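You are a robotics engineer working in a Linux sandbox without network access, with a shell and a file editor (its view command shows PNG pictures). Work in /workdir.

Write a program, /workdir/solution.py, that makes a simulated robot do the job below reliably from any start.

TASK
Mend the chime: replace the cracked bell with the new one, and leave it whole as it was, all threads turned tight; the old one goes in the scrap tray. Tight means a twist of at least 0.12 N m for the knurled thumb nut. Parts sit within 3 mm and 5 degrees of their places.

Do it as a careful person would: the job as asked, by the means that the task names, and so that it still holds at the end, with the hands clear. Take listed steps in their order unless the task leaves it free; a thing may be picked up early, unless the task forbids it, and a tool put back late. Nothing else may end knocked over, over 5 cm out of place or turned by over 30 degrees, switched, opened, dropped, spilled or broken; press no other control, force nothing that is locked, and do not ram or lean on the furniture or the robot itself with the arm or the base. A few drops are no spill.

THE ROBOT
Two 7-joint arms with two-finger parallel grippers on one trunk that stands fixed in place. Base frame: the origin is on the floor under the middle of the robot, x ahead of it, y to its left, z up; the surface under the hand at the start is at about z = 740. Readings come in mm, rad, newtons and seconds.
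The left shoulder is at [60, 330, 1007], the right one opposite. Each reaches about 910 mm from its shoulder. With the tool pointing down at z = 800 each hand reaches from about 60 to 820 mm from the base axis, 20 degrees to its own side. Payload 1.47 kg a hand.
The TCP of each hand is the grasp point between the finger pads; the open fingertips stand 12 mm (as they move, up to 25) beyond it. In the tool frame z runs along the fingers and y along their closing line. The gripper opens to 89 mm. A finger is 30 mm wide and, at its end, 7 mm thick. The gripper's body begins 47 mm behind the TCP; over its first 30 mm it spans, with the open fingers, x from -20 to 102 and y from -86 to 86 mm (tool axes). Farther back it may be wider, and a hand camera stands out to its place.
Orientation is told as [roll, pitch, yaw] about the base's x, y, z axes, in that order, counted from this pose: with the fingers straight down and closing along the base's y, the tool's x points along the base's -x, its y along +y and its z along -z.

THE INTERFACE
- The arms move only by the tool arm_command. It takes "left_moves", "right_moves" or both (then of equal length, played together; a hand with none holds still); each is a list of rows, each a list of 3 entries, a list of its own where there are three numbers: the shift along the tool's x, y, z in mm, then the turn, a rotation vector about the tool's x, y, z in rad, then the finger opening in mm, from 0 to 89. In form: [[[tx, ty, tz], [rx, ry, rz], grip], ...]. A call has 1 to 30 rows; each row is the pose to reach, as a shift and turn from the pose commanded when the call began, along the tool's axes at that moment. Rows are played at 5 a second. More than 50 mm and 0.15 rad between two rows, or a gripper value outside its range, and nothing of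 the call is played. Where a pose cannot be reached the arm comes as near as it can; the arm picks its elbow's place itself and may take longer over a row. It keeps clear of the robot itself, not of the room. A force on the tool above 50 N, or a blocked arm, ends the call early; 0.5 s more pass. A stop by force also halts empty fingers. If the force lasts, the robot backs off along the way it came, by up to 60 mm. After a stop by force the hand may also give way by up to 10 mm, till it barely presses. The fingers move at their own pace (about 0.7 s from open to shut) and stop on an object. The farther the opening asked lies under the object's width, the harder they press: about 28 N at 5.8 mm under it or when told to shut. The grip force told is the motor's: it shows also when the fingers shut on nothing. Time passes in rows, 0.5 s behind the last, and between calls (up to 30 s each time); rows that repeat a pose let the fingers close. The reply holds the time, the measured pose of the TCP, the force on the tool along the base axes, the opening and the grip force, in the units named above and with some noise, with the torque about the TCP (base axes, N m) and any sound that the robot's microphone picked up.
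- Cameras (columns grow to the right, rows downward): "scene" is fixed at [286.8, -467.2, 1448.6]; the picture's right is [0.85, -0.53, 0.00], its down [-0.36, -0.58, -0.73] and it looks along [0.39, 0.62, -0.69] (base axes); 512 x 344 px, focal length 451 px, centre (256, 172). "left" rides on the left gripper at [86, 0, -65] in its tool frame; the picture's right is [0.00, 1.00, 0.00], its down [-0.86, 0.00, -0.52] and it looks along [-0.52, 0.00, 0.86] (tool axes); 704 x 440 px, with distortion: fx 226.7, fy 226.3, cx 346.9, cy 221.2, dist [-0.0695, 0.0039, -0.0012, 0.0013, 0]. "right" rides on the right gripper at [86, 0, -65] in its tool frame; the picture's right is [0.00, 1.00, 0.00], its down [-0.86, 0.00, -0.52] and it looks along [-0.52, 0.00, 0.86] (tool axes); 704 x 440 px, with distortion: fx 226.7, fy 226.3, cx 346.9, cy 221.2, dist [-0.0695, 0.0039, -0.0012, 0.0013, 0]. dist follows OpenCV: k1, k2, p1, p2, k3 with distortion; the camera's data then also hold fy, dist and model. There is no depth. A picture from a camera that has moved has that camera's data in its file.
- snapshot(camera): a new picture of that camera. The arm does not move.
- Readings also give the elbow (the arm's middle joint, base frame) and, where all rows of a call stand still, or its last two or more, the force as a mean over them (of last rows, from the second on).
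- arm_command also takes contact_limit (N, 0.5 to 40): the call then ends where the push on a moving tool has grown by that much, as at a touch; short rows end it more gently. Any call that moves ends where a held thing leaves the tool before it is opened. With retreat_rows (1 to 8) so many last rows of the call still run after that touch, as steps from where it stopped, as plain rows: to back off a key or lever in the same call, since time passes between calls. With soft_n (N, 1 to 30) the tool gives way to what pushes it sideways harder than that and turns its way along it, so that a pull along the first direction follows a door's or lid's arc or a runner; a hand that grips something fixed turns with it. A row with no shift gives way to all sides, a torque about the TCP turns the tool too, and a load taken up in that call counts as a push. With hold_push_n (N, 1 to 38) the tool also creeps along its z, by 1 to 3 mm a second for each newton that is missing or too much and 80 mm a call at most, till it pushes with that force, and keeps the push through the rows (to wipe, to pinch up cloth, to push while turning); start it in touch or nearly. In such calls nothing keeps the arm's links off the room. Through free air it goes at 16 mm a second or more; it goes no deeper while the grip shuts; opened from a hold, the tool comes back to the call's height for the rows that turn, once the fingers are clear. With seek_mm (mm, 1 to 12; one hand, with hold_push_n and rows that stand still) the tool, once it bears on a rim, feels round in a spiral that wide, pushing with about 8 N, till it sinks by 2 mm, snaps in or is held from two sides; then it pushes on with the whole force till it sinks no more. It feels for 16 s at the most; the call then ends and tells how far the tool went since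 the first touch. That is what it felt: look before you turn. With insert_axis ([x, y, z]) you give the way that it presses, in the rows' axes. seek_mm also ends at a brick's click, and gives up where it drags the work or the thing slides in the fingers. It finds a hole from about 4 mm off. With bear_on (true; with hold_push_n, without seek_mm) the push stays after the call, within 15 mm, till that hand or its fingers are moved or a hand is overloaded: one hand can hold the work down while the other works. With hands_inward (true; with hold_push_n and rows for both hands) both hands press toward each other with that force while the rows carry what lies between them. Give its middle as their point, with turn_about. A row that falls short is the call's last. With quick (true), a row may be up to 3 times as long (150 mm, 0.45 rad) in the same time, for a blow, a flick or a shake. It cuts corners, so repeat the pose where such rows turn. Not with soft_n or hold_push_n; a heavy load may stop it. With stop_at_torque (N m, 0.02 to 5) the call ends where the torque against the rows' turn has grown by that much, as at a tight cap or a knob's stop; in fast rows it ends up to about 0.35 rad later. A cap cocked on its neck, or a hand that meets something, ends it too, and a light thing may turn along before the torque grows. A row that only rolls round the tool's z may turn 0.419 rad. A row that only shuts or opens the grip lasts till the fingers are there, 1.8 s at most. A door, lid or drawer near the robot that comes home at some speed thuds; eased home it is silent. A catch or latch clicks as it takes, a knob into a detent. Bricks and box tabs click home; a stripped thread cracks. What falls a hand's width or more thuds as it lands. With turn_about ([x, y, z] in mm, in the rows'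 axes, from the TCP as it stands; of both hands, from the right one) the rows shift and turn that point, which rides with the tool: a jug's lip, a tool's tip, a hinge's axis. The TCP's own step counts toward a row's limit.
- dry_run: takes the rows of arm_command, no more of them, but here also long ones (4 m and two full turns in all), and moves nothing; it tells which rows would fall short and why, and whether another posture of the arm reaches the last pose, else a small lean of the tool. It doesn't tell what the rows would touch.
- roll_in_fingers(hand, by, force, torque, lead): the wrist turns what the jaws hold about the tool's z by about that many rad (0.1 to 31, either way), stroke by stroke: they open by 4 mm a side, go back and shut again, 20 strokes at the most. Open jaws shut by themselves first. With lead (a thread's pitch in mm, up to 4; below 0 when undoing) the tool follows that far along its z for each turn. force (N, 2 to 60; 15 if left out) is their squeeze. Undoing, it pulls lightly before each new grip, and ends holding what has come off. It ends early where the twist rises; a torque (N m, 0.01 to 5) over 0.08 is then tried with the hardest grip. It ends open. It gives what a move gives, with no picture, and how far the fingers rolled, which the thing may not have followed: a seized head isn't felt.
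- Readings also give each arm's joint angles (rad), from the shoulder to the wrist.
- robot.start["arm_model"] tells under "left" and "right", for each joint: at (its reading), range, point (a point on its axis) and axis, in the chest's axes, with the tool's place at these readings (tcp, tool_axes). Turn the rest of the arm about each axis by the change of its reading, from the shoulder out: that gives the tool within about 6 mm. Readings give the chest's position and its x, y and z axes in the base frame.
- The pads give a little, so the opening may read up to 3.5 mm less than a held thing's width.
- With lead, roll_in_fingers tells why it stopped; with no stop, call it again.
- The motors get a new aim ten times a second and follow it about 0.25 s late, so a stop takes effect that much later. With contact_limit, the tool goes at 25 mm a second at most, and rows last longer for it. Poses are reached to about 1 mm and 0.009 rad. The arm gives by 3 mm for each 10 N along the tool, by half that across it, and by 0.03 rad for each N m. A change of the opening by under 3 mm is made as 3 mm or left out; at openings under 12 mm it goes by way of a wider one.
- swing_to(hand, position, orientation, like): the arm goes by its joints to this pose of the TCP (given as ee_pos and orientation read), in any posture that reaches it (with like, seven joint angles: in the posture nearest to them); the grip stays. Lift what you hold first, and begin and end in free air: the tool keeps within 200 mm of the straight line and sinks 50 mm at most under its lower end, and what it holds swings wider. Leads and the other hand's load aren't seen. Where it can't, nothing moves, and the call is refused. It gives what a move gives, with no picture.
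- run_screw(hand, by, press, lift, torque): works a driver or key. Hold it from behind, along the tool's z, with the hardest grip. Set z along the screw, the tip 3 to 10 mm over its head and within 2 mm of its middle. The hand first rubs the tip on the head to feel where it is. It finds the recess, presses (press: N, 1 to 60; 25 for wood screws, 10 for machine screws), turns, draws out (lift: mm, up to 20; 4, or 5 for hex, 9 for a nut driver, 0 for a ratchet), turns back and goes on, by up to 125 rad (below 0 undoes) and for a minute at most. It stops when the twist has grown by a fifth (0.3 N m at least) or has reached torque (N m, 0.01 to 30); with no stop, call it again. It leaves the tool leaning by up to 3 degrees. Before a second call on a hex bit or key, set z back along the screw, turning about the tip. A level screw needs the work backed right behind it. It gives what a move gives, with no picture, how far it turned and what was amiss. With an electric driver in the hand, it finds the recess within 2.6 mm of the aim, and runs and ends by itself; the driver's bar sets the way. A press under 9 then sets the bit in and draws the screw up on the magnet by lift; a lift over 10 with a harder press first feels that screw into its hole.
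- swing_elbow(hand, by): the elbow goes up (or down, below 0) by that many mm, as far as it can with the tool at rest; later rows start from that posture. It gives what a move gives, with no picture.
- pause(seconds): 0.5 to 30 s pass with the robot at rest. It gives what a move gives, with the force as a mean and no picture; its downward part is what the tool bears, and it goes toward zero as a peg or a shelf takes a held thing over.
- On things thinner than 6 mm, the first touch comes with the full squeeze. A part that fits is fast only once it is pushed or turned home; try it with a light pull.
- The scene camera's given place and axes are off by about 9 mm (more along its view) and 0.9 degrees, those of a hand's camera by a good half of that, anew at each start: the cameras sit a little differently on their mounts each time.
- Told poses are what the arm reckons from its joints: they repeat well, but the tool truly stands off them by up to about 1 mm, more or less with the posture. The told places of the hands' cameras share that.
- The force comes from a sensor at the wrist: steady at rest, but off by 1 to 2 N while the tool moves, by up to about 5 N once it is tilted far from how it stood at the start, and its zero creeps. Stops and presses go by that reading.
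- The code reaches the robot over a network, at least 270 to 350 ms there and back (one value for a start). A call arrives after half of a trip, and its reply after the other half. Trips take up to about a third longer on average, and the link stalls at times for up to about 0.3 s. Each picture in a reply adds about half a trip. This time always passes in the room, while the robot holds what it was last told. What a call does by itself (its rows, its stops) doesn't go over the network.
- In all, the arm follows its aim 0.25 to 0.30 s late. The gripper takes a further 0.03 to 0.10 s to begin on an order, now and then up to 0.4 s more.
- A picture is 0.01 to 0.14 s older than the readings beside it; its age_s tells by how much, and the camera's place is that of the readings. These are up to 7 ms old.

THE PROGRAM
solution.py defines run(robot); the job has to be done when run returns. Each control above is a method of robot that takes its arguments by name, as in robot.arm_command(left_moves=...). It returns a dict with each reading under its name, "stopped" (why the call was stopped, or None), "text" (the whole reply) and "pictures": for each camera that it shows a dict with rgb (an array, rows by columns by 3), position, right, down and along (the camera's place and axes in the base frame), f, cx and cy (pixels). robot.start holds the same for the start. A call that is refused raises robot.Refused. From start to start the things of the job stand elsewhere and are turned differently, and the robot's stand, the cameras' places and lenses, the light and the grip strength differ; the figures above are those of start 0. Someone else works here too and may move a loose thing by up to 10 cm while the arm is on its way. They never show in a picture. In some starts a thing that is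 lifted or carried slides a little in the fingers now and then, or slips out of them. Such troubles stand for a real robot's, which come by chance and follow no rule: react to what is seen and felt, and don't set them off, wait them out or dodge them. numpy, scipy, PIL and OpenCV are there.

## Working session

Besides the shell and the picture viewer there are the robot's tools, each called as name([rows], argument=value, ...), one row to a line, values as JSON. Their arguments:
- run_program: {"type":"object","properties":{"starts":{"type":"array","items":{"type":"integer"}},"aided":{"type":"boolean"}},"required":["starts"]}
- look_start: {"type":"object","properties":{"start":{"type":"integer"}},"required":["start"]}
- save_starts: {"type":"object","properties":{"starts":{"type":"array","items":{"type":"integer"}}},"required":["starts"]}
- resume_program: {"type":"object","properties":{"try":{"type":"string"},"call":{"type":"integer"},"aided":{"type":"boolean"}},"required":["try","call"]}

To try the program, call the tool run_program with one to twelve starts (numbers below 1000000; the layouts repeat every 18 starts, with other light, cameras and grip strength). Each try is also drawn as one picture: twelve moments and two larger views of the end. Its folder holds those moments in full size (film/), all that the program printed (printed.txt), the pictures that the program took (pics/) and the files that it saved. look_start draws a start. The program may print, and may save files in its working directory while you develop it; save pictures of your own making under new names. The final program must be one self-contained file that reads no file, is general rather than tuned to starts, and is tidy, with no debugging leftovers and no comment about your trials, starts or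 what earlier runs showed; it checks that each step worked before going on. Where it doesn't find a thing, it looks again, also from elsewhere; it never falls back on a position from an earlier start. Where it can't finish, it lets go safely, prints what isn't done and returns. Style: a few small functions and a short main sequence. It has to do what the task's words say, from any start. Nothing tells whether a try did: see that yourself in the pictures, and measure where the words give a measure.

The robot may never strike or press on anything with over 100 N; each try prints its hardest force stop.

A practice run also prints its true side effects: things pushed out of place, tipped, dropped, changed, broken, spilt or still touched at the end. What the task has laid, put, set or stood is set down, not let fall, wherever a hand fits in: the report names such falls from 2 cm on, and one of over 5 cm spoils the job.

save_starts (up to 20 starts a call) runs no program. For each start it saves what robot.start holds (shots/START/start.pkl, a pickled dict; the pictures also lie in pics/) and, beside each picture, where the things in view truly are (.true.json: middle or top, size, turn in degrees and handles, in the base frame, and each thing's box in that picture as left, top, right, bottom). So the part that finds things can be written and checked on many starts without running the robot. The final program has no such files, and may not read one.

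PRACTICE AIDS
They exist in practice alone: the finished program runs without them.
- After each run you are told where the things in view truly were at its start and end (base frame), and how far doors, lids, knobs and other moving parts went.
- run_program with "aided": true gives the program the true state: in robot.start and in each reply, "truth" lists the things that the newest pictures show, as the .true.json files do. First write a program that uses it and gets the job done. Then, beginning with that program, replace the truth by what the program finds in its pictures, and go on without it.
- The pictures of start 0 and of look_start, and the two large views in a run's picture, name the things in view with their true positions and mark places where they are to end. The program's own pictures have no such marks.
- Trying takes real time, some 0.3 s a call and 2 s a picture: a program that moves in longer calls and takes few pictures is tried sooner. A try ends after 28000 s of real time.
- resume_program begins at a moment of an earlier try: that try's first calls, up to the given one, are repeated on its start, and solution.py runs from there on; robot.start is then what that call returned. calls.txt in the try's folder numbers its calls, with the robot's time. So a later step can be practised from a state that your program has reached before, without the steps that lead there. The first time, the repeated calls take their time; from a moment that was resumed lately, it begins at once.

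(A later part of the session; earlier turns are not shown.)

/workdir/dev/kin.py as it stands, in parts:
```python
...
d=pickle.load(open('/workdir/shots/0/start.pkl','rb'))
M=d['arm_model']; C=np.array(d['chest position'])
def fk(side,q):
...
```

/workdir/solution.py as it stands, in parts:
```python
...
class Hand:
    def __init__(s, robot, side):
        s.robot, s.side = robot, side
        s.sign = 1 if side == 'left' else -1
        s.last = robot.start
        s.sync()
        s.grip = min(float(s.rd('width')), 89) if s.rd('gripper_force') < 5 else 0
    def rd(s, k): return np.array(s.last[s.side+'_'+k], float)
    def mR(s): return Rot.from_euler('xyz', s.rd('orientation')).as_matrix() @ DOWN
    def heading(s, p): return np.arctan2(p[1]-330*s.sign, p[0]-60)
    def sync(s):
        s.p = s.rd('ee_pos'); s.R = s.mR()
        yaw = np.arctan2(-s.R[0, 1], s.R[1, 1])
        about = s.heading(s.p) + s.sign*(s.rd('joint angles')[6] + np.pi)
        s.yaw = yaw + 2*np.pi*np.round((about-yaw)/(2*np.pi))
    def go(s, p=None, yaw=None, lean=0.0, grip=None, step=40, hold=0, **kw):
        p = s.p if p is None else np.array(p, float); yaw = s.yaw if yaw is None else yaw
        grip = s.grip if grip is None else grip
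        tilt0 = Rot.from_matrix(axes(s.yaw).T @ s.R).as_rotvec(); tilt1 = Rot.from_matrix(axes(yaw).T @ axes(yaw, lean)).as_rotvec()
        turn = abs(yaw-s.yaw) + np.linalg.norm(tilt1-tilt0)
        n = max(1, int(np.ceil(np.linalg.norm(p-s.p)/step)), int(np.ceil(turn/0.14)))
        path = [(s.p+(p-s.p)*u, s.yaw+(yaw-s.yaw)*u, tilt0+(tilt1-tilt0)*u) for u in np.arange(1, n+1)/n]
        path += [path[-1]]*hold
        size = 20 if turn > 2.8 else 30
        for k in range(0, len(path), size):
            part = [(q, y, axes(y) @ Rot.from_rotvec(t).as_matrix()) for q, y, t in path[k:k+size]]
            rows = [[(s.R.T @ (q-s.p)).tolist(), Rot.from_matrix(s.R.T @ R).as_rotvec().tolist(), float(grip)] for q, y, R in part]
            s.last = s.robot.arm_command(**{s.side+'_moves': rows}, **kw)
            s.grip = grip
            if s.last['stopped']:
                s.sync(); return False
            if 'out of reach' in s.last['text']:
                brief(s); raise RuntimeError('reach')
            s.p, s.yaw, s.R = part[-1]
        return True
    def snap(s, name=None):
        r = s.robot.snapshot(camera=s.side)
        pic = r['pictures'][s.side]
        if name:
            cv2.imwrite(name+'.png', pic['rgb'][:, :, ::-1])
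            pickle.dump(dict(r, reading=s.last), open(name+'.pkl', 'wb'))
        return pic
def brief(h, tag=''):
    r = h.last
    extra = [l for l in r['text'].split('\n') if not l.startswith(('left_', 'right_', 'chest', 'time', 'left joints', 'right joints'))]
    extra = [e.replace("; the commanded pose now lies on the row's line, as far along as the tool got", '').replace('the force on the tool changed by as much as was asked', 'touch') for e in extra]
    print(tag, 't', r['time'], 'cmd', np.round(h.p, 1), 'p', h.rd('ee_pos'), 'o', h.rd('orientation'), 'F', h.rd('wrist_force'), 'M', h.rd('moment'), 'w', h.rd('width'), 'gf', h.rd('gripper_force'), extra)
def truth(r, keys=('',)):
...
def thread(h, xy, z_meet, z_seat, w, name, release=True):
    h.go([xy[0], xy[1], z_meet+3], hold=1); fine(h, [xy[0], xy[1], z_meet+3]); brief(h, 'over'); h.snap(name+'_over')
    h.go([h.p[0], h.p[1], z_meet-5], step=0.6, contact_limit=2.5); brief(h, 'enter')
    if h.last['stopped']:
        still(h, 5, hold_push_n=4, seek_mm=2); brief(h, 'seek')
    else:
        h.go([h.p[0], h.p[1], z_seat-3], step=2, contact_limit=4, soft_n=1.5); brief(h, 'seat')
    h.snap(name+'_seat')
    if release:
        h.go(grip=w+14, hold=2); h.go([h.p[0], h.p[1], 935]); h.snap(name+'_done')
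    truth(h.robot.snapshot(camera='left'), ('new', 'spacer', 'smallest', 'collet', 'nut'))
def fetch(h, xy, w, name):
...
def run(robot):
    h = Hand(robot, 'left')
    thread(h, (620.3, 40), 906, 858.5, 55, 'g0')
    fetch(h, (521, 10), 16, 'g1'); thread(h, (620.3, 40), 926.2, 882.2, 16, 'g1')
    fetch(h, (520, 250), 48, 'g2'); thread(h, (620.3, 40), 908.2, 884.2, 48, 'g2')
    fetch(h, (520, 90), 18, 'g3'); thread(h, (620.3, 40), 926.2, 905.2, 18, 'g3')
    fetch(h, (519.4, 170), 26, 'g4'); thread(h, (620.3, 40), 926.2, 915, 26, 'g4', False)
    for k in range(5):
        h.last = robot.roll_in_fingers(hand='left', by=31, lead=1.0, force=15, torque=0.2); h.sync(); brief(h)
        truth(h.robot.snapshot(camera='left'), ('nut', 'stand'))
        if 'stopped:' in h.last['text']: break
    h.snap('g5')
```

View /workdir/v/a.png

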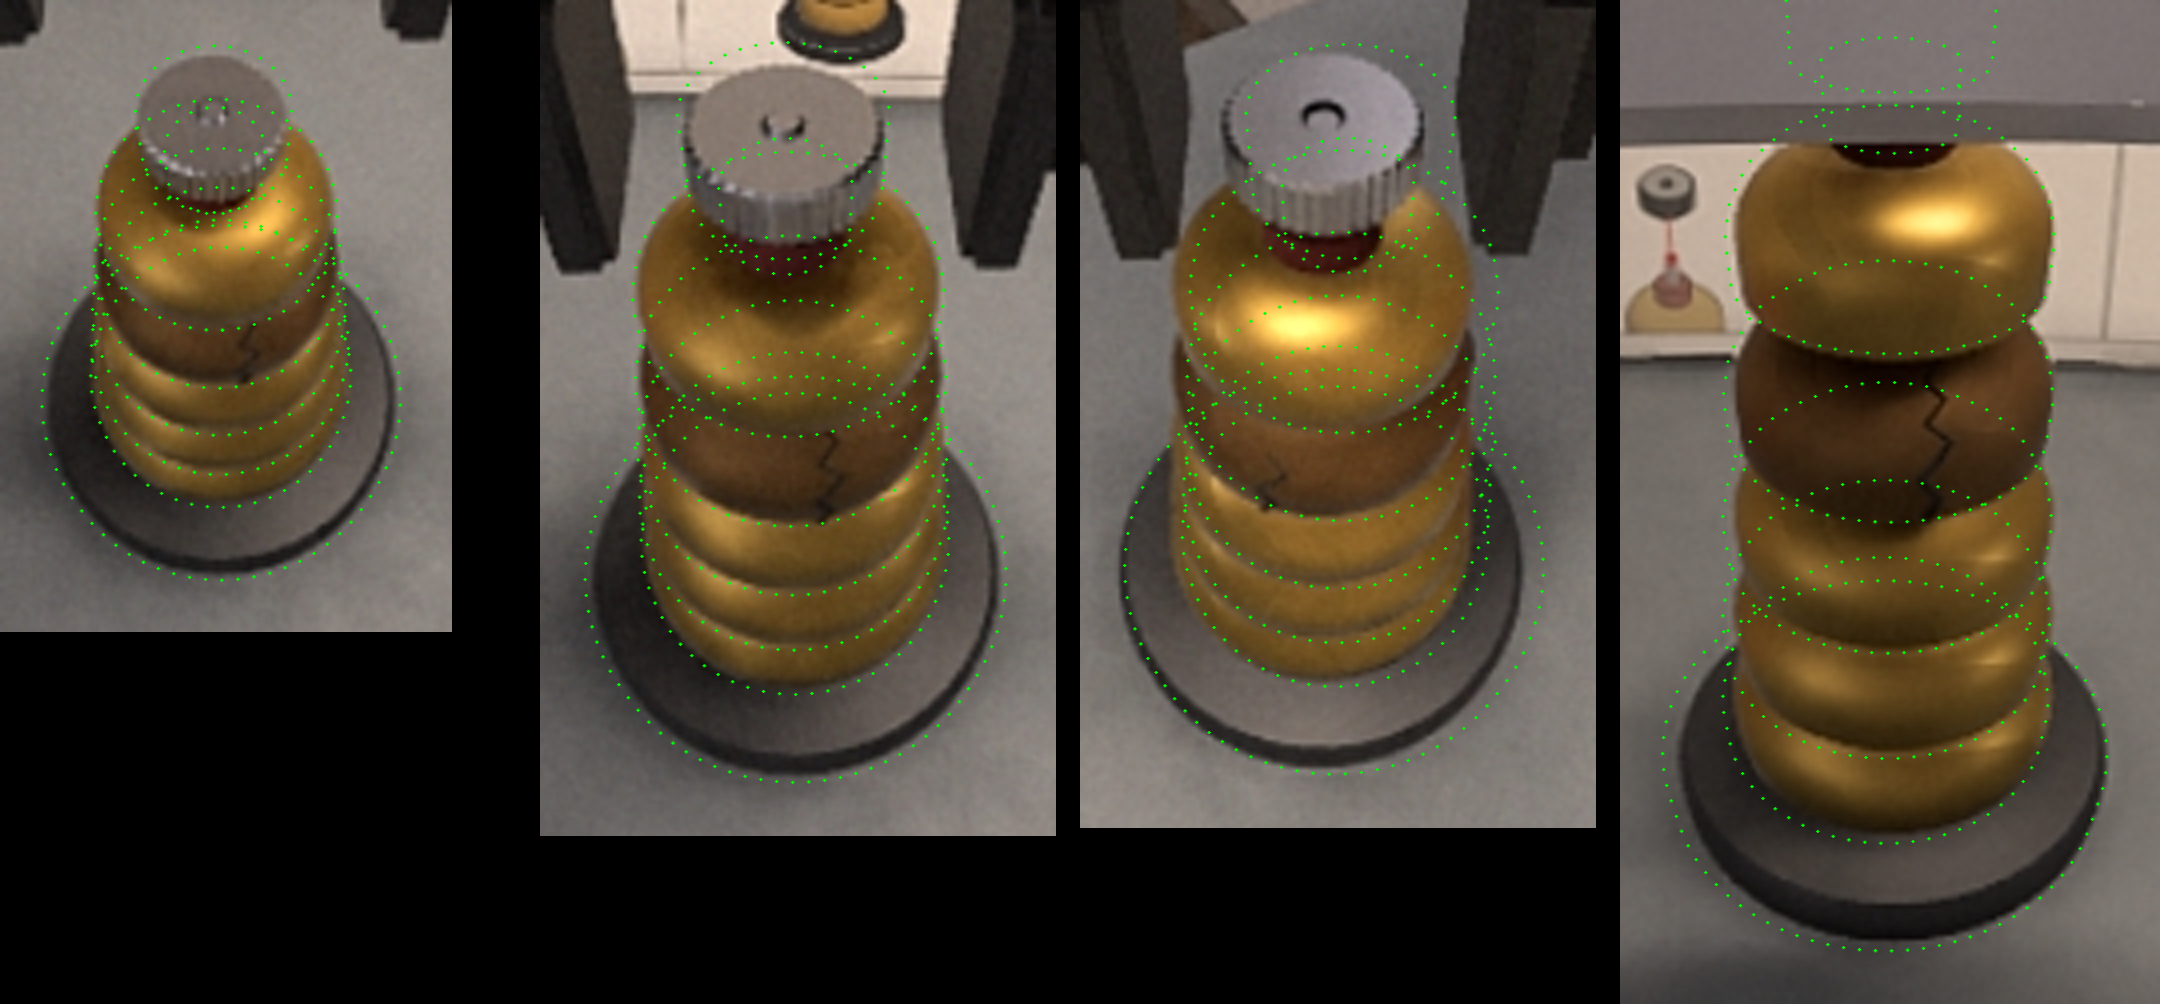

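```bash
cd /workdir; cat > dev/lib2.py <<'EOF'
import numpy as np, cv2, pickle, time, json
from scipy.spatial.transform import Rotation as Rot
DOWN = np.diag([-1.0, 1.0, -1.0]); UP = np.array([0, 0, 1.0])
def tip(w): return float(np.interp(w, [0, 12, 26, 48, 55, 70, 89], [24.5, 25.2, 25.1, 23.2, 22.1, 18.6, 12.3]))
def turn(v): return Rot.from_rotvec(v).as_matrix()
class Failed(Exception): pass
class Hand:
    def __init__(s, robot, side):
        s.robot, s.side = robot, side
        s.sign = 1 if side == 'left' else -1
        s.shoulder = np.array(robot.start['arm_model'][side]['point'][1]) + robot.start['chest position']
        s.take(robot.start)
        s.grip = min(float(s.rd('width')), 89) if s.rd('gripper_force') < 5 else 0
    def rd(s, k): return np.array(s.last[s.side+'_'+k], float)
    def pose(s): return s.rd('ee_pos'), Rot.from_euler('xyz', s.rd('orientation')).as_matrix() @ DOWN
    def heading(s, p): return np.arctan2(p[1]-s.shoulder[1], p[0]-s.shoulder[0])
    def easy(s, p): return s.heading(p) + 0.45*s.sign
    def take(s, reply):
        s.last = reply
        s.p, s.R = s.pose()
        yaw = np.arctan2(-s.R[0, 1], s.R[1, 1])
        about = s.heading(s.p) + s.sign*(s.rd('joint angles')[6] + np.pi)
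        s.yaw = yaw + 2*np.pi*np.round((about-yaw)/(2*np.pi))
    def slack(s, p):
        d = np.array(p) + 247*UP - s.shoulder
        return 648.8 - np.hypot(np.hypot(d[0], d[1]) - 75.9, d[2])
    def axes(s, p, yaw):
        lean = max(0, 5 - s.slack(p))/235
        a = s.heading(p)
        return turn(lean*np.array([np.sin(a), -np.cos(a), 0])) @ turn(yaw*UP) @ DOWN
    def go(s, p=None, yaw=None, grip=None, step=40, hold=0, **kw):
        p = s.p if p is None else np.array(p, float); yaw = s.yaw if yaw is None else yaw
        s.grip = s.grip if grip is None else grip
        n = max(1, int(np.ceil(np.linalg.norm(p-s.p)/step)), int(np.ceil(abs(yaw-s.yaw)/0.14)))
        path = [(s.p+(p-s.p)*u, s.yaw+(yaw-s.yaw)*u) for u in np.arange(1, n+1)/n] + [(p, yaw)]*hold
        size = 20 if abs(yaw-s.yaw) > 2.8 else 30
        for k in range(0, len(path), size):
            part = [(q, y, s.axes(q, y)) for q, y in path[k:k+size]]
            rows = [[(s.R.T @ (q-s.p)).tolist(), Rot.from_matrix(s.R.T @ R).as_rotvec().tolist(), float(s.grip)] for q, y, R in part]
            s.last = s.robot.arm_command(**{s.side+'_moves': rows}, **kw)
            if 'heard' in s.last['text'] or 'out of reach' in s.last['text'] or (s.last['stopped'] and 'as much as was asked' not in s.last['stopped']): brief(s, '!!')
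            if s.last['stopped'] or 'out of reach' in s.last['text']:
                s.take(s.last); return False
            s.p, s.yaw, s.R = part[-1]
        return True
    def z(s, z, **kw): return s.go([s.p[0], s.p[1], z], **kw)
    def fine(s, p, tol=0.35, n=5):
        s.go(p, hold=1)
        for k in range(n):
            e = np.array(p) - s.rd('ee_pos')
            if np.linalg.norm(e[:2]) < tol: break
            s.go(s.p + 0.8*e, hold=1)
    def snap(s, name):
        r = s.robot.snapshot(camera=s.side)
        global COUNT; COUNT += 1
        pic = r['pictures'][s.side]
        pickle.dump(dict(r, reading=s.last), open(f's{COUNT:03d}_{name}.pkl', 'wb'))
        s.truth = r.get('truth')
        return pic
COUNT = 0
def brief(h, tag=''):
    r = h.last
    extra = [l for l in r['text'].split('\n') if not l.startswith(('left_', 'right_', 'chest', 'time', 'left joints', 'right joints'))]
    extra = [e.replace("; the commanded pose now lies on the row's line, as far along as the tool got", '').replace('the force on the tool changed by as much as was asked', 'touch') for e in extra]
    print(tag, 't', r['time'], 'p', h.rd('ee_pos'), 'o', h.rd('orientation'), 'F', h.rd('wrist_force'), 'w', h.rd('width'), 'gf', h.rd('gripper_force'), 'q', np.round(h.rd('joint angles')[[2, 3, 6]], 2), extra)
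EOF
cat > dev/aided1.py <<'EOF'
PARTS = dict(nut=('thumb nut', 26, 13, 147, 0), collet=('collet', 18, 8, 139, 0), small=('smallest', 48, 19, 120, 16), spacer=('spacer', 16, 20, 116, 0), old=('cracked', 55, 21, 95, 18), new=('new bell', 55, 21, 95, 18))
def true(h, key, near=None):
    c = [t for t in h.truth if PARTS.get(key, (key,))[0] in t['name']]
    if near is not None: c.sort(key=lambda t: np.linalg.norm(np.array(t['centre'])-near))
    return c[0] if c else None
def tell(h, key, tag):
    t = true(h, key, h.p)
    if t: print('   ', tag, key, 'rel', np.round(h.pose()[1].T @ (np.array(t['centre'])-h.rd('ee_pos')), 1), 'at', t['centre'], 'tilt', t['tilt'])
def grasp(h, key, xy, z):
    w = PARTS[key][1]
    h.go([*xy, z+tip(w)+45], grip=w+16, hold=1); h.snap(key+'_near')
    t = true(h, key, h.p); xy = t['centre'][:2]
    h.go([*xy, h.p[2]]); h.fine([*xy, z+tip(w)+1], n=2); h.snap(key+'_open')
    h.go(grip=0, hold=1); brief(h, 'grip '+key); h.snap(key+'_shut'); tell(h, key, 'shut')
def put(h, key, xy, z):
    w = PARTS[key][1]
    h.z(904+tip(w), step=8); h.snap(key+'_lifted'); tell(h, key, 'lifted')
    h.go([*xy, h.p[2]-10], h.easy(xy), step=30)
    h.z(z+tip(w)+8, step=30, hold=1); h.snap(key+'_carried'); tell(h, key, 'carried')
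    h.z(z+tip(w)-5, step=1, contact_limit=3); brief(h, 'down '+key)
    h.go(grip=w+14, hold=1); h.z(z+tip(w)+45, hold=1); h.snap(key+'_left'); tell(h, key, 'left')
def thread(h, key, rod):
    _, w, ht, seat, hollow = PARTS[key]
    h.z(904+tip(w), step=30); h.go([*rod, h.p[2]], h.easy(rod), step=30, hold=1); h.snap(key+'_over'); tell(h, key, 'over')
    if h.rd('width') < w-4: raise Failed('lost '+key)
    meet = 900 - hollow + tip(w) + 1
    h.fine([*rod, meet+2.5]); h.snap(key+'_meet'); tell(h, key, 'meet')
    if not h.z(meet-5, step=0.6, contact_limit=2.5):
        brief(h, 'blocked')
        h.take(h.robot.arm_command(**{h.side+'_moves': [[[0,0,0],[0,0,0],0.0]]*5}, hold_push_n=4, seek_mm=2)); brief(h, 'seek')
    else:
        for k in range(3):
            h.z(740+seat+tip(w)-3, step=2, contact_limit=4, soft_n=1.5); brief(h, 'seat')
            if h.p[2] < 740+seat+tip(w)+3 or key == 'nut': break
    h.snap(key+'_seat'); tell(h, key, 'seat')
    h.go(grip=w+12, hold=1)
    if key != 'nut': h.z(904+tip(w), hold=1); h.snap(key+'_done'); tell(h, key, 'done')
def run(robot):
    L, R = Hand(robot, 'left'), Hand(robot, 'right')
    R.go([330, -400, 1060], R.easy([330, -400]))
    L.go([600, 120, 1050], 0.1, hold=2); L.snap('survey'); brief(L, 'survey')
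    rod = np.array(true(L, 'largest bell')['centre'][:2]); new = true(L, 'new')['centre']; tray = np.array([t for t in L.truth if t['name'] == 'scrap'][0]['top'][:2])
    y0 = L.easy(rod)
    for k, (yaw, z) in enumerate([(0, 935), (1.3, 930), (2.7, 930), (4.1, 930), (5.4, 930), (3.14, 915), (0, 915)]):
        L.go([*rod, z], y0+yaw, hold=2); L.snap(f'cal{k}')
    brief(L, 'cal')
    L.z(935); L.go(grip=15, hold=1); L.go([rod[0]+np.sin(y0)*0, rod[1], 930]); L.z(920, step=0.6, contact_limit=2); brief(L, 'nut top')
    L.z(932); L.go(grip=40); L.fine([*rod, 888+25])
    for k in range(6):
        L.take(robot.roll_in_fingers(hand='left', by=-31, lead=-1, force=15)); brief(L, 'undo'); L.snap('undo'); tell(L, 'nut', 'undo')
        if 'come off' in L.last['text']: break
    L.grip = 0
    spots = dict(nut=rod+[-130, 70], collet=rod+[-110, 140], small=rod+[-100, 230], spacer=rod+[-40, 140])
    if np.linalg.norm(np.array(new[:2])-spots['nut']) < 90: spots['nut'] = rod+[-110, 310]
    spots['spacer'] = rod+[-50, 320] if np.linalg.norm(np.array(new[:2])-rod-[-130, 70]) >= 90 else rod+[-50, 150]
    put(L, 'nut', spots['nut'], 740)
    for key in ('collet', 'small', 'spacer', 'old'):
        L.z(930); L.go([*rod, 930], y0, grip=PARTS[key][1]+16, hold=1); L.snap(key+'_on'); w = PARTS[key][1]
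        L.fine([*rod, 740+PARTS[key][3]+tip(w)+0.7], n=2); L.snap(key+'_onopen'); L.go(grip=0, hold=1); brief(L, 'grip '+key); L.snap(key+'_onshut')
        if key == 'old':
            d = tray-L.shoulder[:2]; put(L, key, tray - d/np.linalg.norm(d)*max(0, 10-L.slack([*tray, 790])), 744)
        else: put(L, key, spots[key], 740)
    L.z(930); L.go([*rod, 930], y0, hold=1); L.snap('bare')
    new = (true(L, 'new') or dict(centre=new))['centre']
    if L.slack([*new[:2], 830]) < 15:
        L.go([400, 330, 1000], 0.45)
        R.go([500, -200, 1000], R.easy(new), hold=1); R.snap('survey_r'); new = true(R, 'new')['centre']
        R.go([*new[:2], 900], R.easy(new))
        grasp(R, 'new', new[:2], 740)
        new = rod+[-135, -50]
        R.z(800); R.go([*new, 800], R.easy(new), step=30); R.z(755, step=1.5, contact_limit=3); brief(R, 'relay'); R.go(grip=75, hold=1); R.z(950)
        R.go([330, -400, 1060], R.easy([330, -400]))
    spots['new'] = np.array(new[:2])
    for key in ('new', 'spacer', 'small', 'collet', 'nut'):
        xy = spots[key]; yaw = L.easy(xy)
        if np.linalg.norm(xy-rod) < 190:
            yaw = max(yaw, np.arctan2(*(rod-xy)[::-1]))
        L.go([*xy, 930], yaw, grip=PARTS[key][1]+16, hold=1); L.snap(key+'_high')
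        grasp(L, key, true(L, key, np.array([*xy, 745]))['centre'][:2], 740)
        thread(L, key, rod)
    for k in range(6):
        L.go([*rod, max(L.p[2]-1, 913)])
        L.take(robot.roll_in_fingers(hand='left', by=31, lead=1, force=15, torque=0.2)); brief(L, 'tighten'); L.snap('tighten'); tell(L, 'nut', 'tighten')
        if 'stopped:' in L.last['text']: break
    L.z(935, hold=1); L.snap('end')
    L.go([500, 200, 1000], 0.3)
EOF
cat dev/lib2.py dev/aided1.py > solution.py
```

```text
(no output)
```

run_program(starts=[9,1,2,11], aided=true)

```text
start 9: the program ran to its end; ended at 698 s after 243 calls; force stops 0; side effects: none; picture: runs/011_start9/film.png
truly, at the start (base frame, mm): largest bell middle [720.0, 90.0, 773.0], turned -90.0 degrees; second largest bell middle [720.0, 90.0, 797.0], turned -90.0 degrees; middle bell middle [720.0, 90.0, 821.0], turned -90.0 degrees; new bell middle [571.0, -147.0, 751.0], turned 105.0 degrees; smallest bell middle [720.0, 90.0, 869.0], turned -90.0 degrees; knurled thumb nut middle [720.0, 90.0, 893.0], turned -90.0 degrees; cracked bell middle [720.0, 90.0, 845.0], turned -90.0 degrees; scrap top [780.0, 310.0, 744.0], turned -90.0 degrees
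truly, at the end (base frame, mm): largest bell middle [720.0, 91.0, 773.0], turned -90.0 degrees; second largest bell middle [720.0, 91.0, 797.0], turned -90.0 degrees; middle bell middle [720.0, 90.0, 821.0], turned -90.0 degrees; new bell middle [720.0, 90.0, 845.0], turned 128.0 degrees; smallest bell middle [720.0, 90.0, 869.0], turned -90.0 degrees; red fibre collet middle [720.0, 90.0, 882.0], turned -90.0 degrees; knurled thumb nut middle [720.0, 90.0, 893.0], turned 16.0 degrees; cracked bell middle [772.0, 311.0, 755.0], turned -72.0 degrees; scrap top [780.0, 310.0, 744.0], turned -90.0 degrees; bell stand middle [720.0, 90.0, 820.0], turned -90.0 degrees; warning wheel middle [593.0, -368.0, 777.0], turned -90.0 degrees; scrap tray middle [780.0, 310.0, 752.0], turned -90.0 degrees; fly arbor middle [593.0, -298.0, 777.0], turned -90.0 degrees; strike train block middle [625.0, -355.0, 748.0], turned -90.0 degrees; great wheel middle [655.0, -403.0, 777.0], turned -90.0 degrees; pin wheel middle [655.0, -333.0, 777.0], turned -90.0 degrees
ilt 0
grip small t 447.1 p [619.9 320.1 764.1] o [-0.002  0.     0.433] F [-0.3  0.1  0.5] w 47.5 gf 27.7 q [ 0.35  1.86 -2.49] []
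    shut small rel [-0.  -0.1 15.1] at [620.0, 320.0, 749.0] tilt 0
    over small rel [-0.4  0.9 14.9] at [721.0, 90.0, 912.0] tilt 1
    meet small rel [-0.1  0.3 14.4] at [720.0, 90.0, 896.0] tilt 0
seat t 462.2 p [720.1  89.4 883.8] o [0.    0.    0.101] F [-0.5  0.   1.3] w 47.5 gf 27.7 q [ 0.44  0.74 -2.56] ['stopped in row 12 (left hand): touch']
    seat small rel [ 0.   0.6 14.8] at [720.0, 90.0, 869.0] tilt 0
    done small rel [ 1.3  1.2 58.4] at [720.0, 90.0, 869.0] tilt 0
grip collet t 476.2 p [611.9 229.8 765.3] o [-0.005 -0.002  0.274] F [0.  0.  0.4] w 18.0 gf 27.3 q [ 0.42  1.85 -2.46] []
    shut collet rel [-0.1  0.3 21.3] at [612.0, 230.0, 744.0] tilt 0
    over collet rel [ 0.6 -0.3 21.7] at [720.0, 90.0, 908.0] tilt 1
    meet collet rel [ 0.5 -0.  21.5] at [720.0, 90.0, 907.0] tilt 1
seat t 492.8 p [720.3  90.  904. ] o [ 0.    -0.005  0.104] F [-0.4 -0.5  3.3] w 18.0 gf 27.7 q [ 0.46  0.68 -2.57] []
    seat collet rel [ 0.4  0.  21. ] at [720.0, 90.0, 883.0] tilt 0
    done collet rel [ 0.9  0.6 47. ] at [720.0, 90.0, 883.0] tilt 0
grip nut t 506.4 p [590.1 159.7 766.3] o [ 0.001 -0.003  0.138] F [-0.2 -0.2  0.4] w 25.2 gf 27.8 q [ 0.47  1.87 -2.42] []
    shut nut rel [ 0.1  0.3 19.3] at [590.0, 160.0, 747.0] tilt 1
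    over nut rel [ 0.5 -0.1 20.3] at [720.0, 90.0, 909.0] tilt 1
    meet nut rel [ 0.3 -0.1 19.3] at [720.0, 90.0, 910.0] tilt 1
seat t 518.7 p [720.2  89.9 918.7] o [-0.005 -0.011  0.103] F [ 1.2 -0.7  1. ] w 25.2 gf 28.1 q [ 0.48  0.66 -2.57] ['stopped in row 5 (left hand): touch']
    seat nut rel [ 0.4  0.2 19.7] at [720.0, 90.0, 899.0] tilt 0
tighten t 581.6 p [719.1  90.  914.7] o [-0.005 -0.01  -0.082] F [-0.2 -0.1  0.1] w 37.9 gf 0.0 q [ 0.41  0.7  -2.77] ['fingers rolled: 15.882', 'strokes: 6']
    tighten nut rel [-0.7  0.2 17.7] at [720.0, 90.0, 897.0] tilt 0
tighten t 643.6 p [720.6  91.3 912.1] o [-0.014 -0.005 -0.089] F [-0.2 -0.2  0.5] w 37.9 gf 0.1 q [ 0.42  0.67 -2.78] ['fingers rolled: 15.708', 'strokes: 6']
    tighten nut rel [ 0.6 -1.1 18.1] at [720.0, 90.0, 894.0] tilt 0
tighten t 689.3 p [720.2  89.9 911.2] o [-2.000e-03  4.000e-03 -3.119e+00] F [-0.1 -0.4  0.3] w 37.9 gf 0.1 q [-0.03  0.65  0.37] ['fingers rolled: 6.754', 'strokes: 5', 'stopped: the twist at the wrist rose to the torque asked for']
    tighten nut rel [-0.3 -0.1 18.2] at [720.0, 90.0, 893.0] tilt 0

start 1: the program ran to its end; ended at 742 s after 272 calls; force stops 0; side effects: none; picture: runs/011_start1/film.png
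truly, at the start (base frame, mm): largest bell middle [670.0, -10.0, 773.0], turned -90.0 degrees; second largest bell middle [670.0, -10.0, 797.0], turned -90.0 degrees; middle bell middle [670.0, -10.0, 821.0], turned -90.0 degrees; new bell middle [637.0, -152.0, 751.0], turned 98.0 degrees; smallest bell middle [670.0, -10.0, 869.0], turned -90.0 degrees; red fibre collet middle [670.0, -10.0, 883.0], turned -90.0 degrees; knurled thumb nut middle [670.0, -10.0, 893.0], turned -90.0 degrees; cracked bell middle [670.0, -10.0, 845.0], turned -90.0 degrees; scrap top [730.0, 210.0, 744.0], turned -90.0 degrees; fly arbor middle [543.0, -398.0, 777.0], turned -90.0 degrees
truly, at the end (base frame, mm): largest bell middle [670.0, -11.0, 773.0], turned -90.0 degrees; second largest bell middle [670.0, -11.0, 797.0], turned -90.0 degrees; middle bell middle [670.0, -11.0, 821.0], turned -90.0 degrees; new bell middle [671.0, -11.0, 845.0], turned 85.0 degrees; boxwood spacer middle [574.0, -43.0, 747.0], turned 143.0 degrees; smallest bell middle [671.0, -11.0, 862.0], turned -89.0 degrees; red fibre collet middle [671.0, -11.0, 876.0], turned -89.0 degrees; knurled thumb nut middle [670.0, -11.0, 893.0], turned 97.0 degrees; cracked bell middle [731.0, 210.0, 755.0], turned -71.0 degrees; scrap top [730.0, 210.0, 744.0], turned -90.0 degrees; scrap tray middle [730.0, 210.0, 752.0], turned -90.0 degrees; fly arbor middle [543.0, -398.0, 777.0], turned -90.0 degrees; warning wheel middle [543.0, -468.0, 777.0], turned -90.0 degrees; bell stand middle [670.0, -11.0, 820.0], turned -90.0 degrees; pin wheel middle [605.0, -433.0, 777.0], turned -90.0 degrees; strike train block middle [575.0, -455.0, 748.0], turned -90.0 degrees
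.2  0.3] w 18.0 gf 27.8 q [ 0.44  1.94 -2.43] ['hardest press of base, trunk or arm so far: 39 N', 'stops so far: 5']
    shut collet rel [-0.1  0.2 21.8] at [560.0, 130.0, 744.0] tilt 0
    over collet rel [-0.5  0.6 22. ] at [670.0, -8.0, 904.0] tilt 1
    meet collet rel [-0.8 -0.1 21.9] at [671.0, -10.0, 906.0] tilt 1
seat t 542.3 p [670.6 -10.3 911.3] o [ 0.003  0.005 -0.052] F [-0.2 -0.3  1.3] w 18.0 gf 27.9 q [ 0.48  0.66 -2.56] ['hardest press of base, trunk or arm so far: 39 N', 'stops so far: 5', 'stopped in row 7 (left hand): touch']
seat t 544.3 p [670.3 -10.2 901.2] o [ 0.    -0.002 -0.052] F [0.4 0.8 0.4] w 18.0 gf 28.0 q [ 0.48  0.75 -2.55] ['hardest press of base, trunk or arm so far: 39 N', 'stops so far: 5']
    seat collet rel [-0.6  0.2 21.2] at [671.0, -10.0, 880.0] tilt 1
    done collet rel [ 0.5  0.4 54.1] at [671.0, -10.0, 876.0] tilt 1
grip nut t 557.3 p [540.   60.  766.1] o [ 0.    -0.002 -0.061] F [0.  1.3 0.4] w 25.1 gf 28.5 q [ 0.5   1.89 -2.4 ] ['hardest press of base, trunk or arm so far: 39 N', 'stops so far: 5']
    shut nut rel [ 0.  -0.  19.1] at [540.0, 60.0, 747.0] tilt 1
    over nut rel [-0.   0.5 19.1] at [670.0, -9.0, 910.0] tilt 1
    meet nut rel [ 0.1  0.5 19.9] at [670.0, -10.0, 909.0] tilt 1
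seat t 575.5 p [670.3 -11.  918.2] o [ 0.    -0.002 -0.061] F [ 1.6 -0.7 -0.5] w 25.1 gf 27.8 q [ 0.5   0.67 -2.56] ['hardest press of base, trunk or arm so far: 39 N', 'stops so far: 5', 'stopped in row 3 (left hand): touch']
    seat nut rel [ 0.3 -0.  19.2] at [670.0, -11.0, 899.0] tilt 0
tighten t 638.9 p [670.6 -10.6 915.3] o [ 0.005 -0.007 -0.241] F [0.4 1.  0.4] w 38.1 gf 0.1 q [ 0.43  0.7  -2.76] ['hardest press of base, trunk or arm so far: 39 N', 'stops so far: 5', 'fingers rolled: 15.882', 'strokes: 6']
    tighten nut rel [ 0.6 -0.6 18.3] at [670.0, -11.0, 897.0] tilt 0
tighten t 700.0 p [670.5 -11.1 911.7] o [ 0.002 -0.011 -0.241] F [0.1 0.7 0.5] w 38.1 gf 0.1 q [ 0.44  0.74 -2.75] ['hardest press of base, trunk or arm so far: 39 N', 'stops so far: 5', 'fingers rolled: 15.708', 'strokes: 6']
    tighten nut rel [ 0.7 -0.1 17.7] at [670.0, -11.0, 894.0] tilt 0
tighten t 737.0 p [670.5 -11.  912.2] o [0.002 0.    0.852] F [0.4 1.  0.6] w 38.4 gf 0.1 q [ 0.27  0.68 -1.71] ['hardest press of base, trunk or arm so far: 39 N', 'stops so far: 5', 'fingers rolled: 5.411', 'strokes: 4', 'stopped: the twist at the wrist rose to the torque asked for']
    tighten nut rel [ 0.3  0.3 19.2] at [670.0, -11.0, 893.0] tilt 0

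start 2: the program ran to its end; ended at 678 s after 248 calls; force stops 0; side effects: none; picture: runs/011_start2/film.png
truly, at the start (base frame, mm): largest bell middle [620.0, 40.0, 773.0], turned -90.0 degrees; second largest bell middle [620.0, 40.0, 797.0], turned -90.0 degrees; middle bell middle [620.0, 40.0, 821.0], turned -90.0 degrees; new bell middle [494.0, 21.0, 751.0], turned 68.0 degrees; smallest bell middle [620.0, 40.0, 869.0], turned -90.0 degrees; red fibre collet middle [620.0, 40.0, 883.0], turned -90.0 degrees; knurled thumb nut middle [620.0, 40.0, 893.0], turned -90.0 degrees; cracked bell middle [620.0, 40.0, 845.0], turned -90.0 degrees; scrap top [680.0, 260.0, 744.0], turned -90.0 degrees; fly arbor middle [493.0, -348.0, 777.0], turned -90.0 degrees; scrap tray middle [680.0, 260.0, 752.0], turned -90.0 degrees; bell stand middle [620.0, 40.0, 820.0], turned -90.0 degrees
truly, at the end (base frame, mm): largest bell middle [620.0, 40.0, 773.0], turned -90.0 degrees; second largest bell middle [620.0, 40.0, 797.0], turned -90.0 degrees; middle bell middle [620.0, 40.0, 821.0], turned -90.0 degrees; new bell middle [620.0, 40.0, 845.0], turned 51.0 degrees; smallest bell middle [620.0, 40.0, 869.0], turned -86.0 degrees; red fibre collet middle [620.0, 40.0, 882.0], turned -90.0 degrees; knurled thumb nut middle [620.0, 40.0, 893.0], turned 38.0 degrees; cracked bell middle [680.0, 260.0, 755.0], turned -65.0 degrees; scrap top [680.0, 260.0, 744.0], turned -90.0 degrees; scrap tray middle [680.0, 260.0, 752.0], turned -90.0 degrees; bell stand middle [620.0, 40.0, 820.0], turned -90.0 degrees; warning wheel middle [493.0, -418.0, 777.0], turned -90.0 degrees; fly arbor middle [493.0, -348.0, 777.0], turned -90.0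 degrees; pin wheel middle [555.0, -383.0, 777.0], turned -90.0 degrees; strike train block middle [525.0, -405.0, 748.0], turned -90.0 degrees; great wheel middle [555.0, -453.0, 777.0], turned -90.0 degrees
20.2 270.  763.5] o [ 0.001 -0.002  0.319] F [-0.1 -0.3  0.4] w 47.9 gf 27.7 q [ 0.18  2.27 -2.6 ] []
    shut small rel [-0.7 -0.3 14.5] at [521.0, 270.0, 749.0] tilt 0
    over small rel [-0.6  0.3 13.5] at [621.0, 40.0, 913.0] tilt 0
    meet small rel [-0.5 -0.1 14.5] at [620.0, 40.0, 896.0] tilt 0
seat t 443.9 p [620.   40.1 883.6] o [ 0.002 -0.003 -0.024] F [-0.6 -0.6  0.3] w 47.6 gf 27.0 q [ 0.36  1.41 -2.55] ['stopped in row 12 (left hand): touch']
    seat small rel [ 0.  -0.1 14.6] at [620.0, 40.0, 869.0] tilt 0
    done small rel [ 0.2  0.2 58.4] at [620.0, 40.0, 869.0] tilt 0
grip collet t 456.9 p [509.2 179.8 766.1] o [ 0.003 -0.002  0.132] F [-0.4 -0.5  0. ] w 17.9 gf 27.8 q [ 0.3   2.23 -2.53] []
    shut collet rel [ 0.2  0.2 22.1] at [509.0, 180.0, 744.0] tilt 0
    over collet rel [ 0.3  0.3 22.1] at [620.0, 40.0, 907.0] tilt 0
    meet collet rel [ 0.2 -0.1 22. ] at [620.0, 40.0, 907.0] tilt 0
seat t 470.4 p [620.   39.5 904.9] o [ 0.    -0.004 -0.024] F [-0.3  0.   1.1] w 17.9 gf 28.2 q [ 0.4   1.38 -2.54] ['stopped in row 10 (left hand): touch']
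    seat collet rel [ 0.1  0.5 21.9] at [620.0, 40.0, 883.0] tilt 0
    done collet rel [-0.1  0.  46.8] at [620.0, 40.0, 883.0] tilt 0
grip nut t 483.6 p [508.9 350.2 765.6] o [ 0.    -0.003  0.492] F [-0.4 -0.5  0.1] w 25.5 gf 28.2 q [ 0.18  2.33 -2.61] []
    shut nut rel [ 0.1 -0.2 18.6] at [509.0, 350.0, 747.0] tilt 0
    over nut rel [-0.2  0.6 18.7] at [620.0, 41.0, 910.0] tilt 0
    meet nut rel [ 0.2  0.3 19.2] at [619.0, 40.0, 910.0] tilt 0
seat t 502.7 p [619.9  40.2 918. ] o [ 0.     0.002 -0.028] F [-0.3 -0.4  0.2] w 25.5 gf 28.2 q [ 0.42  1.35 -2.55] ['stopped in row 3 (left hand): touch']
    seat nut rel [-0.1 -0.2 19. ] at [620.0, 40.0, 899.0] tilt 0
tighten t 565.0 p [620.7  40.  914.4] o [-0.001 -0.009 -0.213] F [-0.1 -0.4  0.4] w 38.4 gf 0.0 q [ 0.59  1.36 -2.67] ['fingers rolled: 15.882', 'strokes: 6']
    tighten nut rel [ 0.8 -0.1 17.4] at [620.0, 40.0, 897.0] tilt 0
tighten t 627.2 p [619.7  40.2 912.3] o [ 0.005 -0.014 -0.4  ] F [-0.1 -0.6  0. ] w 38.1 gf 0.1 q [ 0.65  1.38 -2.83] ['fingers rolled: 15.882', 'strokes: 6']
    tighten nut rel [-0.1 -0.2 18.3] at [620.0, 40.0, 894.0] tilt 0
tighten t 672.8 p [620.1  40.2 911.2] o [0.007 0.    1.977] F [ 0.  -0.5 -0.1] w 38.1 gf 0.1 q [ 0.24  1.36 -0.61] ['fingers rolled: 6.336', 'strokes: 5', 'stopped: the twist at the wrist rose to the torque asked for']
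    tighten nut rel [ 0.1  0.  18.2] at [620.0, 40.0, 893.0] tilt 0

start 11: the program ran to its end; ended at 699 s after 244 calls; force stops 0; side effects: none; picture: runs/011_start11/film.png
truly, at the start (base frame, mm): largest bell middle [670.0, 90.0, 773.0], turned -90.0 degrees; second largest bell middle [670.0, 90.0, 797.0], turned -90.0 degrees; middle bell middle [670.0, 90.0, 821.0], turned -90.0 degrees; new bell middle [657.0, -20.0, 751.0], turned 135.0 degrees; smallest bell middle [670.0, 90.0, 869.0], turned -90.0 degrees; red fibre collet middle [670.0, 90.0, 883.0], turned -90.0 degrees; knurled thumb nut middle [670.0, 90.0, 893.0], turned -90.0 degrees; cracked bell middle [670.0, 90.0, 845.0], turned -90.0 degrees; scrap top [730.0, 310.0, 744.0], turned -90.0 degrees; fly arbor middle [543.0, -298.0, 777.0], turned -90.0 degrees; warning wheel middle [543.0, -368.0, 777.0], turned -90.0 degrees; pin wheel middle [605.0, -333.0, 777.0], turned -90.0 degrees; strike train block middle [575.0, -355.0, 748.0], turned -90.0 degrees; great wheel middle [605.0, -403.0, 777.0], turned -90.0 degrees; bell stand middle [670.0, 90.0, 820.0], turned -90.0 degrees
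truly, at the end (base frame, mm): largest bell middle [670.0, 90.0, 773.0], turned -90.0 degrees; second largest bell middle [670.0, 90.0, 797.0], turned -90.0 degrees; middle bell middle [670.0, 90.0, 821.0], turned -90.0 degrees; new bell middle [670.0, 90.0, 845.0], turned 49.0 degrees; smallest bell middle [670.0, 90.0, 869.0], turned -91.0 degrees; red fibre collet middle [670.0, 90.0, 882.0], turned -91.0 degrees; knurled thumb nut middle [670.0, 90.0, 893.0], turned 18.0 degrees; cracked bell middle [730.0, 311.0, 755.0], turned -70.0 degrees; scrap top [730.0, 310.0, 744.0], turned -90.0 degrees; bell stand middle [670.0, 90.0, 820.0], turned -90.0 degrees; warning wheel middle [543.0, -368.0, 777.0], turned -90.0 degrees; scrap tray middle [730.0, 310.0, 752.0], turned -90.0 degrees; fly arbor middle [543.0, -298.0, 777.0], turned -90.0 degrees; great wheel middle [605.0, -403.0, 777.0], turned -90.0 degrees; strike train block middle [575.0, -355.0, 748.0], turned -90.0 degrees; pin wheel middle [605.0, -333.0, 777.0], turned -90.0 degrees
 at [569.0, 320.0, 749.0] tilt 0
    over small rel [ 0.9  0.6 14.9] at [668.0, 91.0, 912.0] tilt 0
    meet small rel [ 0.2 -0.2 14.8] at [670.0, 90.0, 896.0] tilt 0
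seat t 461.7 p [670.8  90.2 884. ] o [0.002 0.    0.072] F [0.  0.2 1.8] w 48.0 gf 28.0 q [ 0.5   1.23 -2.51] ['stopped in row 12 (left hand): touch']
    seat small rel [ 0.8 -0.2 15. ] at [670.0, 90.0, 869.0] tilt 0
    done small rel [ 1.  -0.1 58.4] at [670.0, 90.0, 869.0] tilt 0
grip collet t 479.5 p [559.7 230.5 765.9] o [-0.002  0.002  0.251] F [0.  0.  0.6] w 18.0 gf 27.7 q [ 0.44  2.08 -2.46] []
    shut collet rel [-0.5  0.5 21.9] at [560.0, 231.0, 744.0] tilt 0
    over collet rel [ 0.  -0.1 21.4] at [670.0, 90.0, 907.0] tilt 0
    meet collet rel [-0.2  0.1 21.7] at [670.0, 90.0, 906.0] tilt 0
seat t 492.7 p [670.   89.6 910.6] o [0.002 0.    0.075] F [-0.4  0.4  0.3] w 18.0 gf 28.3 q [ 0.53  1.18 -2.51] ['stopped in row 7 (left hand): touch']
seat t 494.9 p [669.9  89.6 904.5] o [ 0.002 -0.002  0.075] F [0.  0.  1.2] w 18.0 gf 28.0 q [ 0.52  1.19 -2.5 ] ['stopped in row 5 (left hand): touch']
    seat collet rel [-0.1  0.3 21.5] at [670.0, 90.0, 883.0] tilt 0
    done collet rel [ 0.1  0.4 46.2] at [670.0, 90.0, 883.0] tilt 0
grip nut t 509.5 p [540.9 160.2 766.3] o [-0.004  0.     0.11 ] F [0.  0.2 0.7] w 25.2 gf 28.2 q [ 0.5   2.07 -2.42] []
    shut nut rel [-0.1 -0.1 19.3] at [541.0, 160.0, 747.0] tilt 1
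    over nut rel [ 0.4  0.3 19.4] at [670.0, 90.0, 909.0] tilt 1
    meet nut rel [ 0.3 -0.  19.9] at [670.0, 90.0, 909.0] tilt 1
seat t 521.6 p [670.1  90.2 918.6] o [ 0.001 -0.002  0.073] F [0.  0.2 1.3] w 24.8 gf 28.4 q [ 0.55  1.17 -2.51] ['stopped in row 3 (left hand): touch']
    seat nut rel [ 0.2 -0.2 19.6] at [670.0, 90.0, 899.0] tilt 0
tighten t 585.1 p [670.1  89.9 915.2] o [ 0.007 -0.003 -0.283] F [-0.2 -0.4  0.6] w 38.0 gf 0.0 q [ 0.59  1.18 -2.84] ['fingers rolled: 16.057', 'strokes: 6']
    tighten nut rel [ 0.2 -0.1 18.2] at [670.0, 90.0, 897.0] tilt 0
tighten t 647.2 p [670.   90.1 911.2] o [ 0.003 -0.005 -0.281] F [ 0.1 -0.1  0.5] w 38.0 gf 0.0 q [ 0.59  1.19 -2.84] ['fingers rolled: 15.708', 'strokes: 6']
    tighten nut rel [ 0.1 -0.1 17.2] at [670.0, 90.0, 894.0] tilt 0
tighten t 693.2 p [670.2  90.1 911.7] o [ 0.    -0.005  2.151] F [-0.3  0.   0.8] w 38.0 gf 0.1 q [ 0.18  1.18 -0.56] ['fingers rolled: 6.336', 'strokes: 5', 'stopped: the twist at the wrist rose to the torque asked for']
    tighten nut rel [ 0.1  0.2 18.7] at [670.0, 90.0, 893.0] tilt 0
```

```bash
cd /workdir; ls runs
```

```text
002_start0
003_start0
004_start0
005_start0
006_start0
007_start0
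008_start0
009_start0
010_start0
011_start1
011_start11
011_start2
011_start9
```

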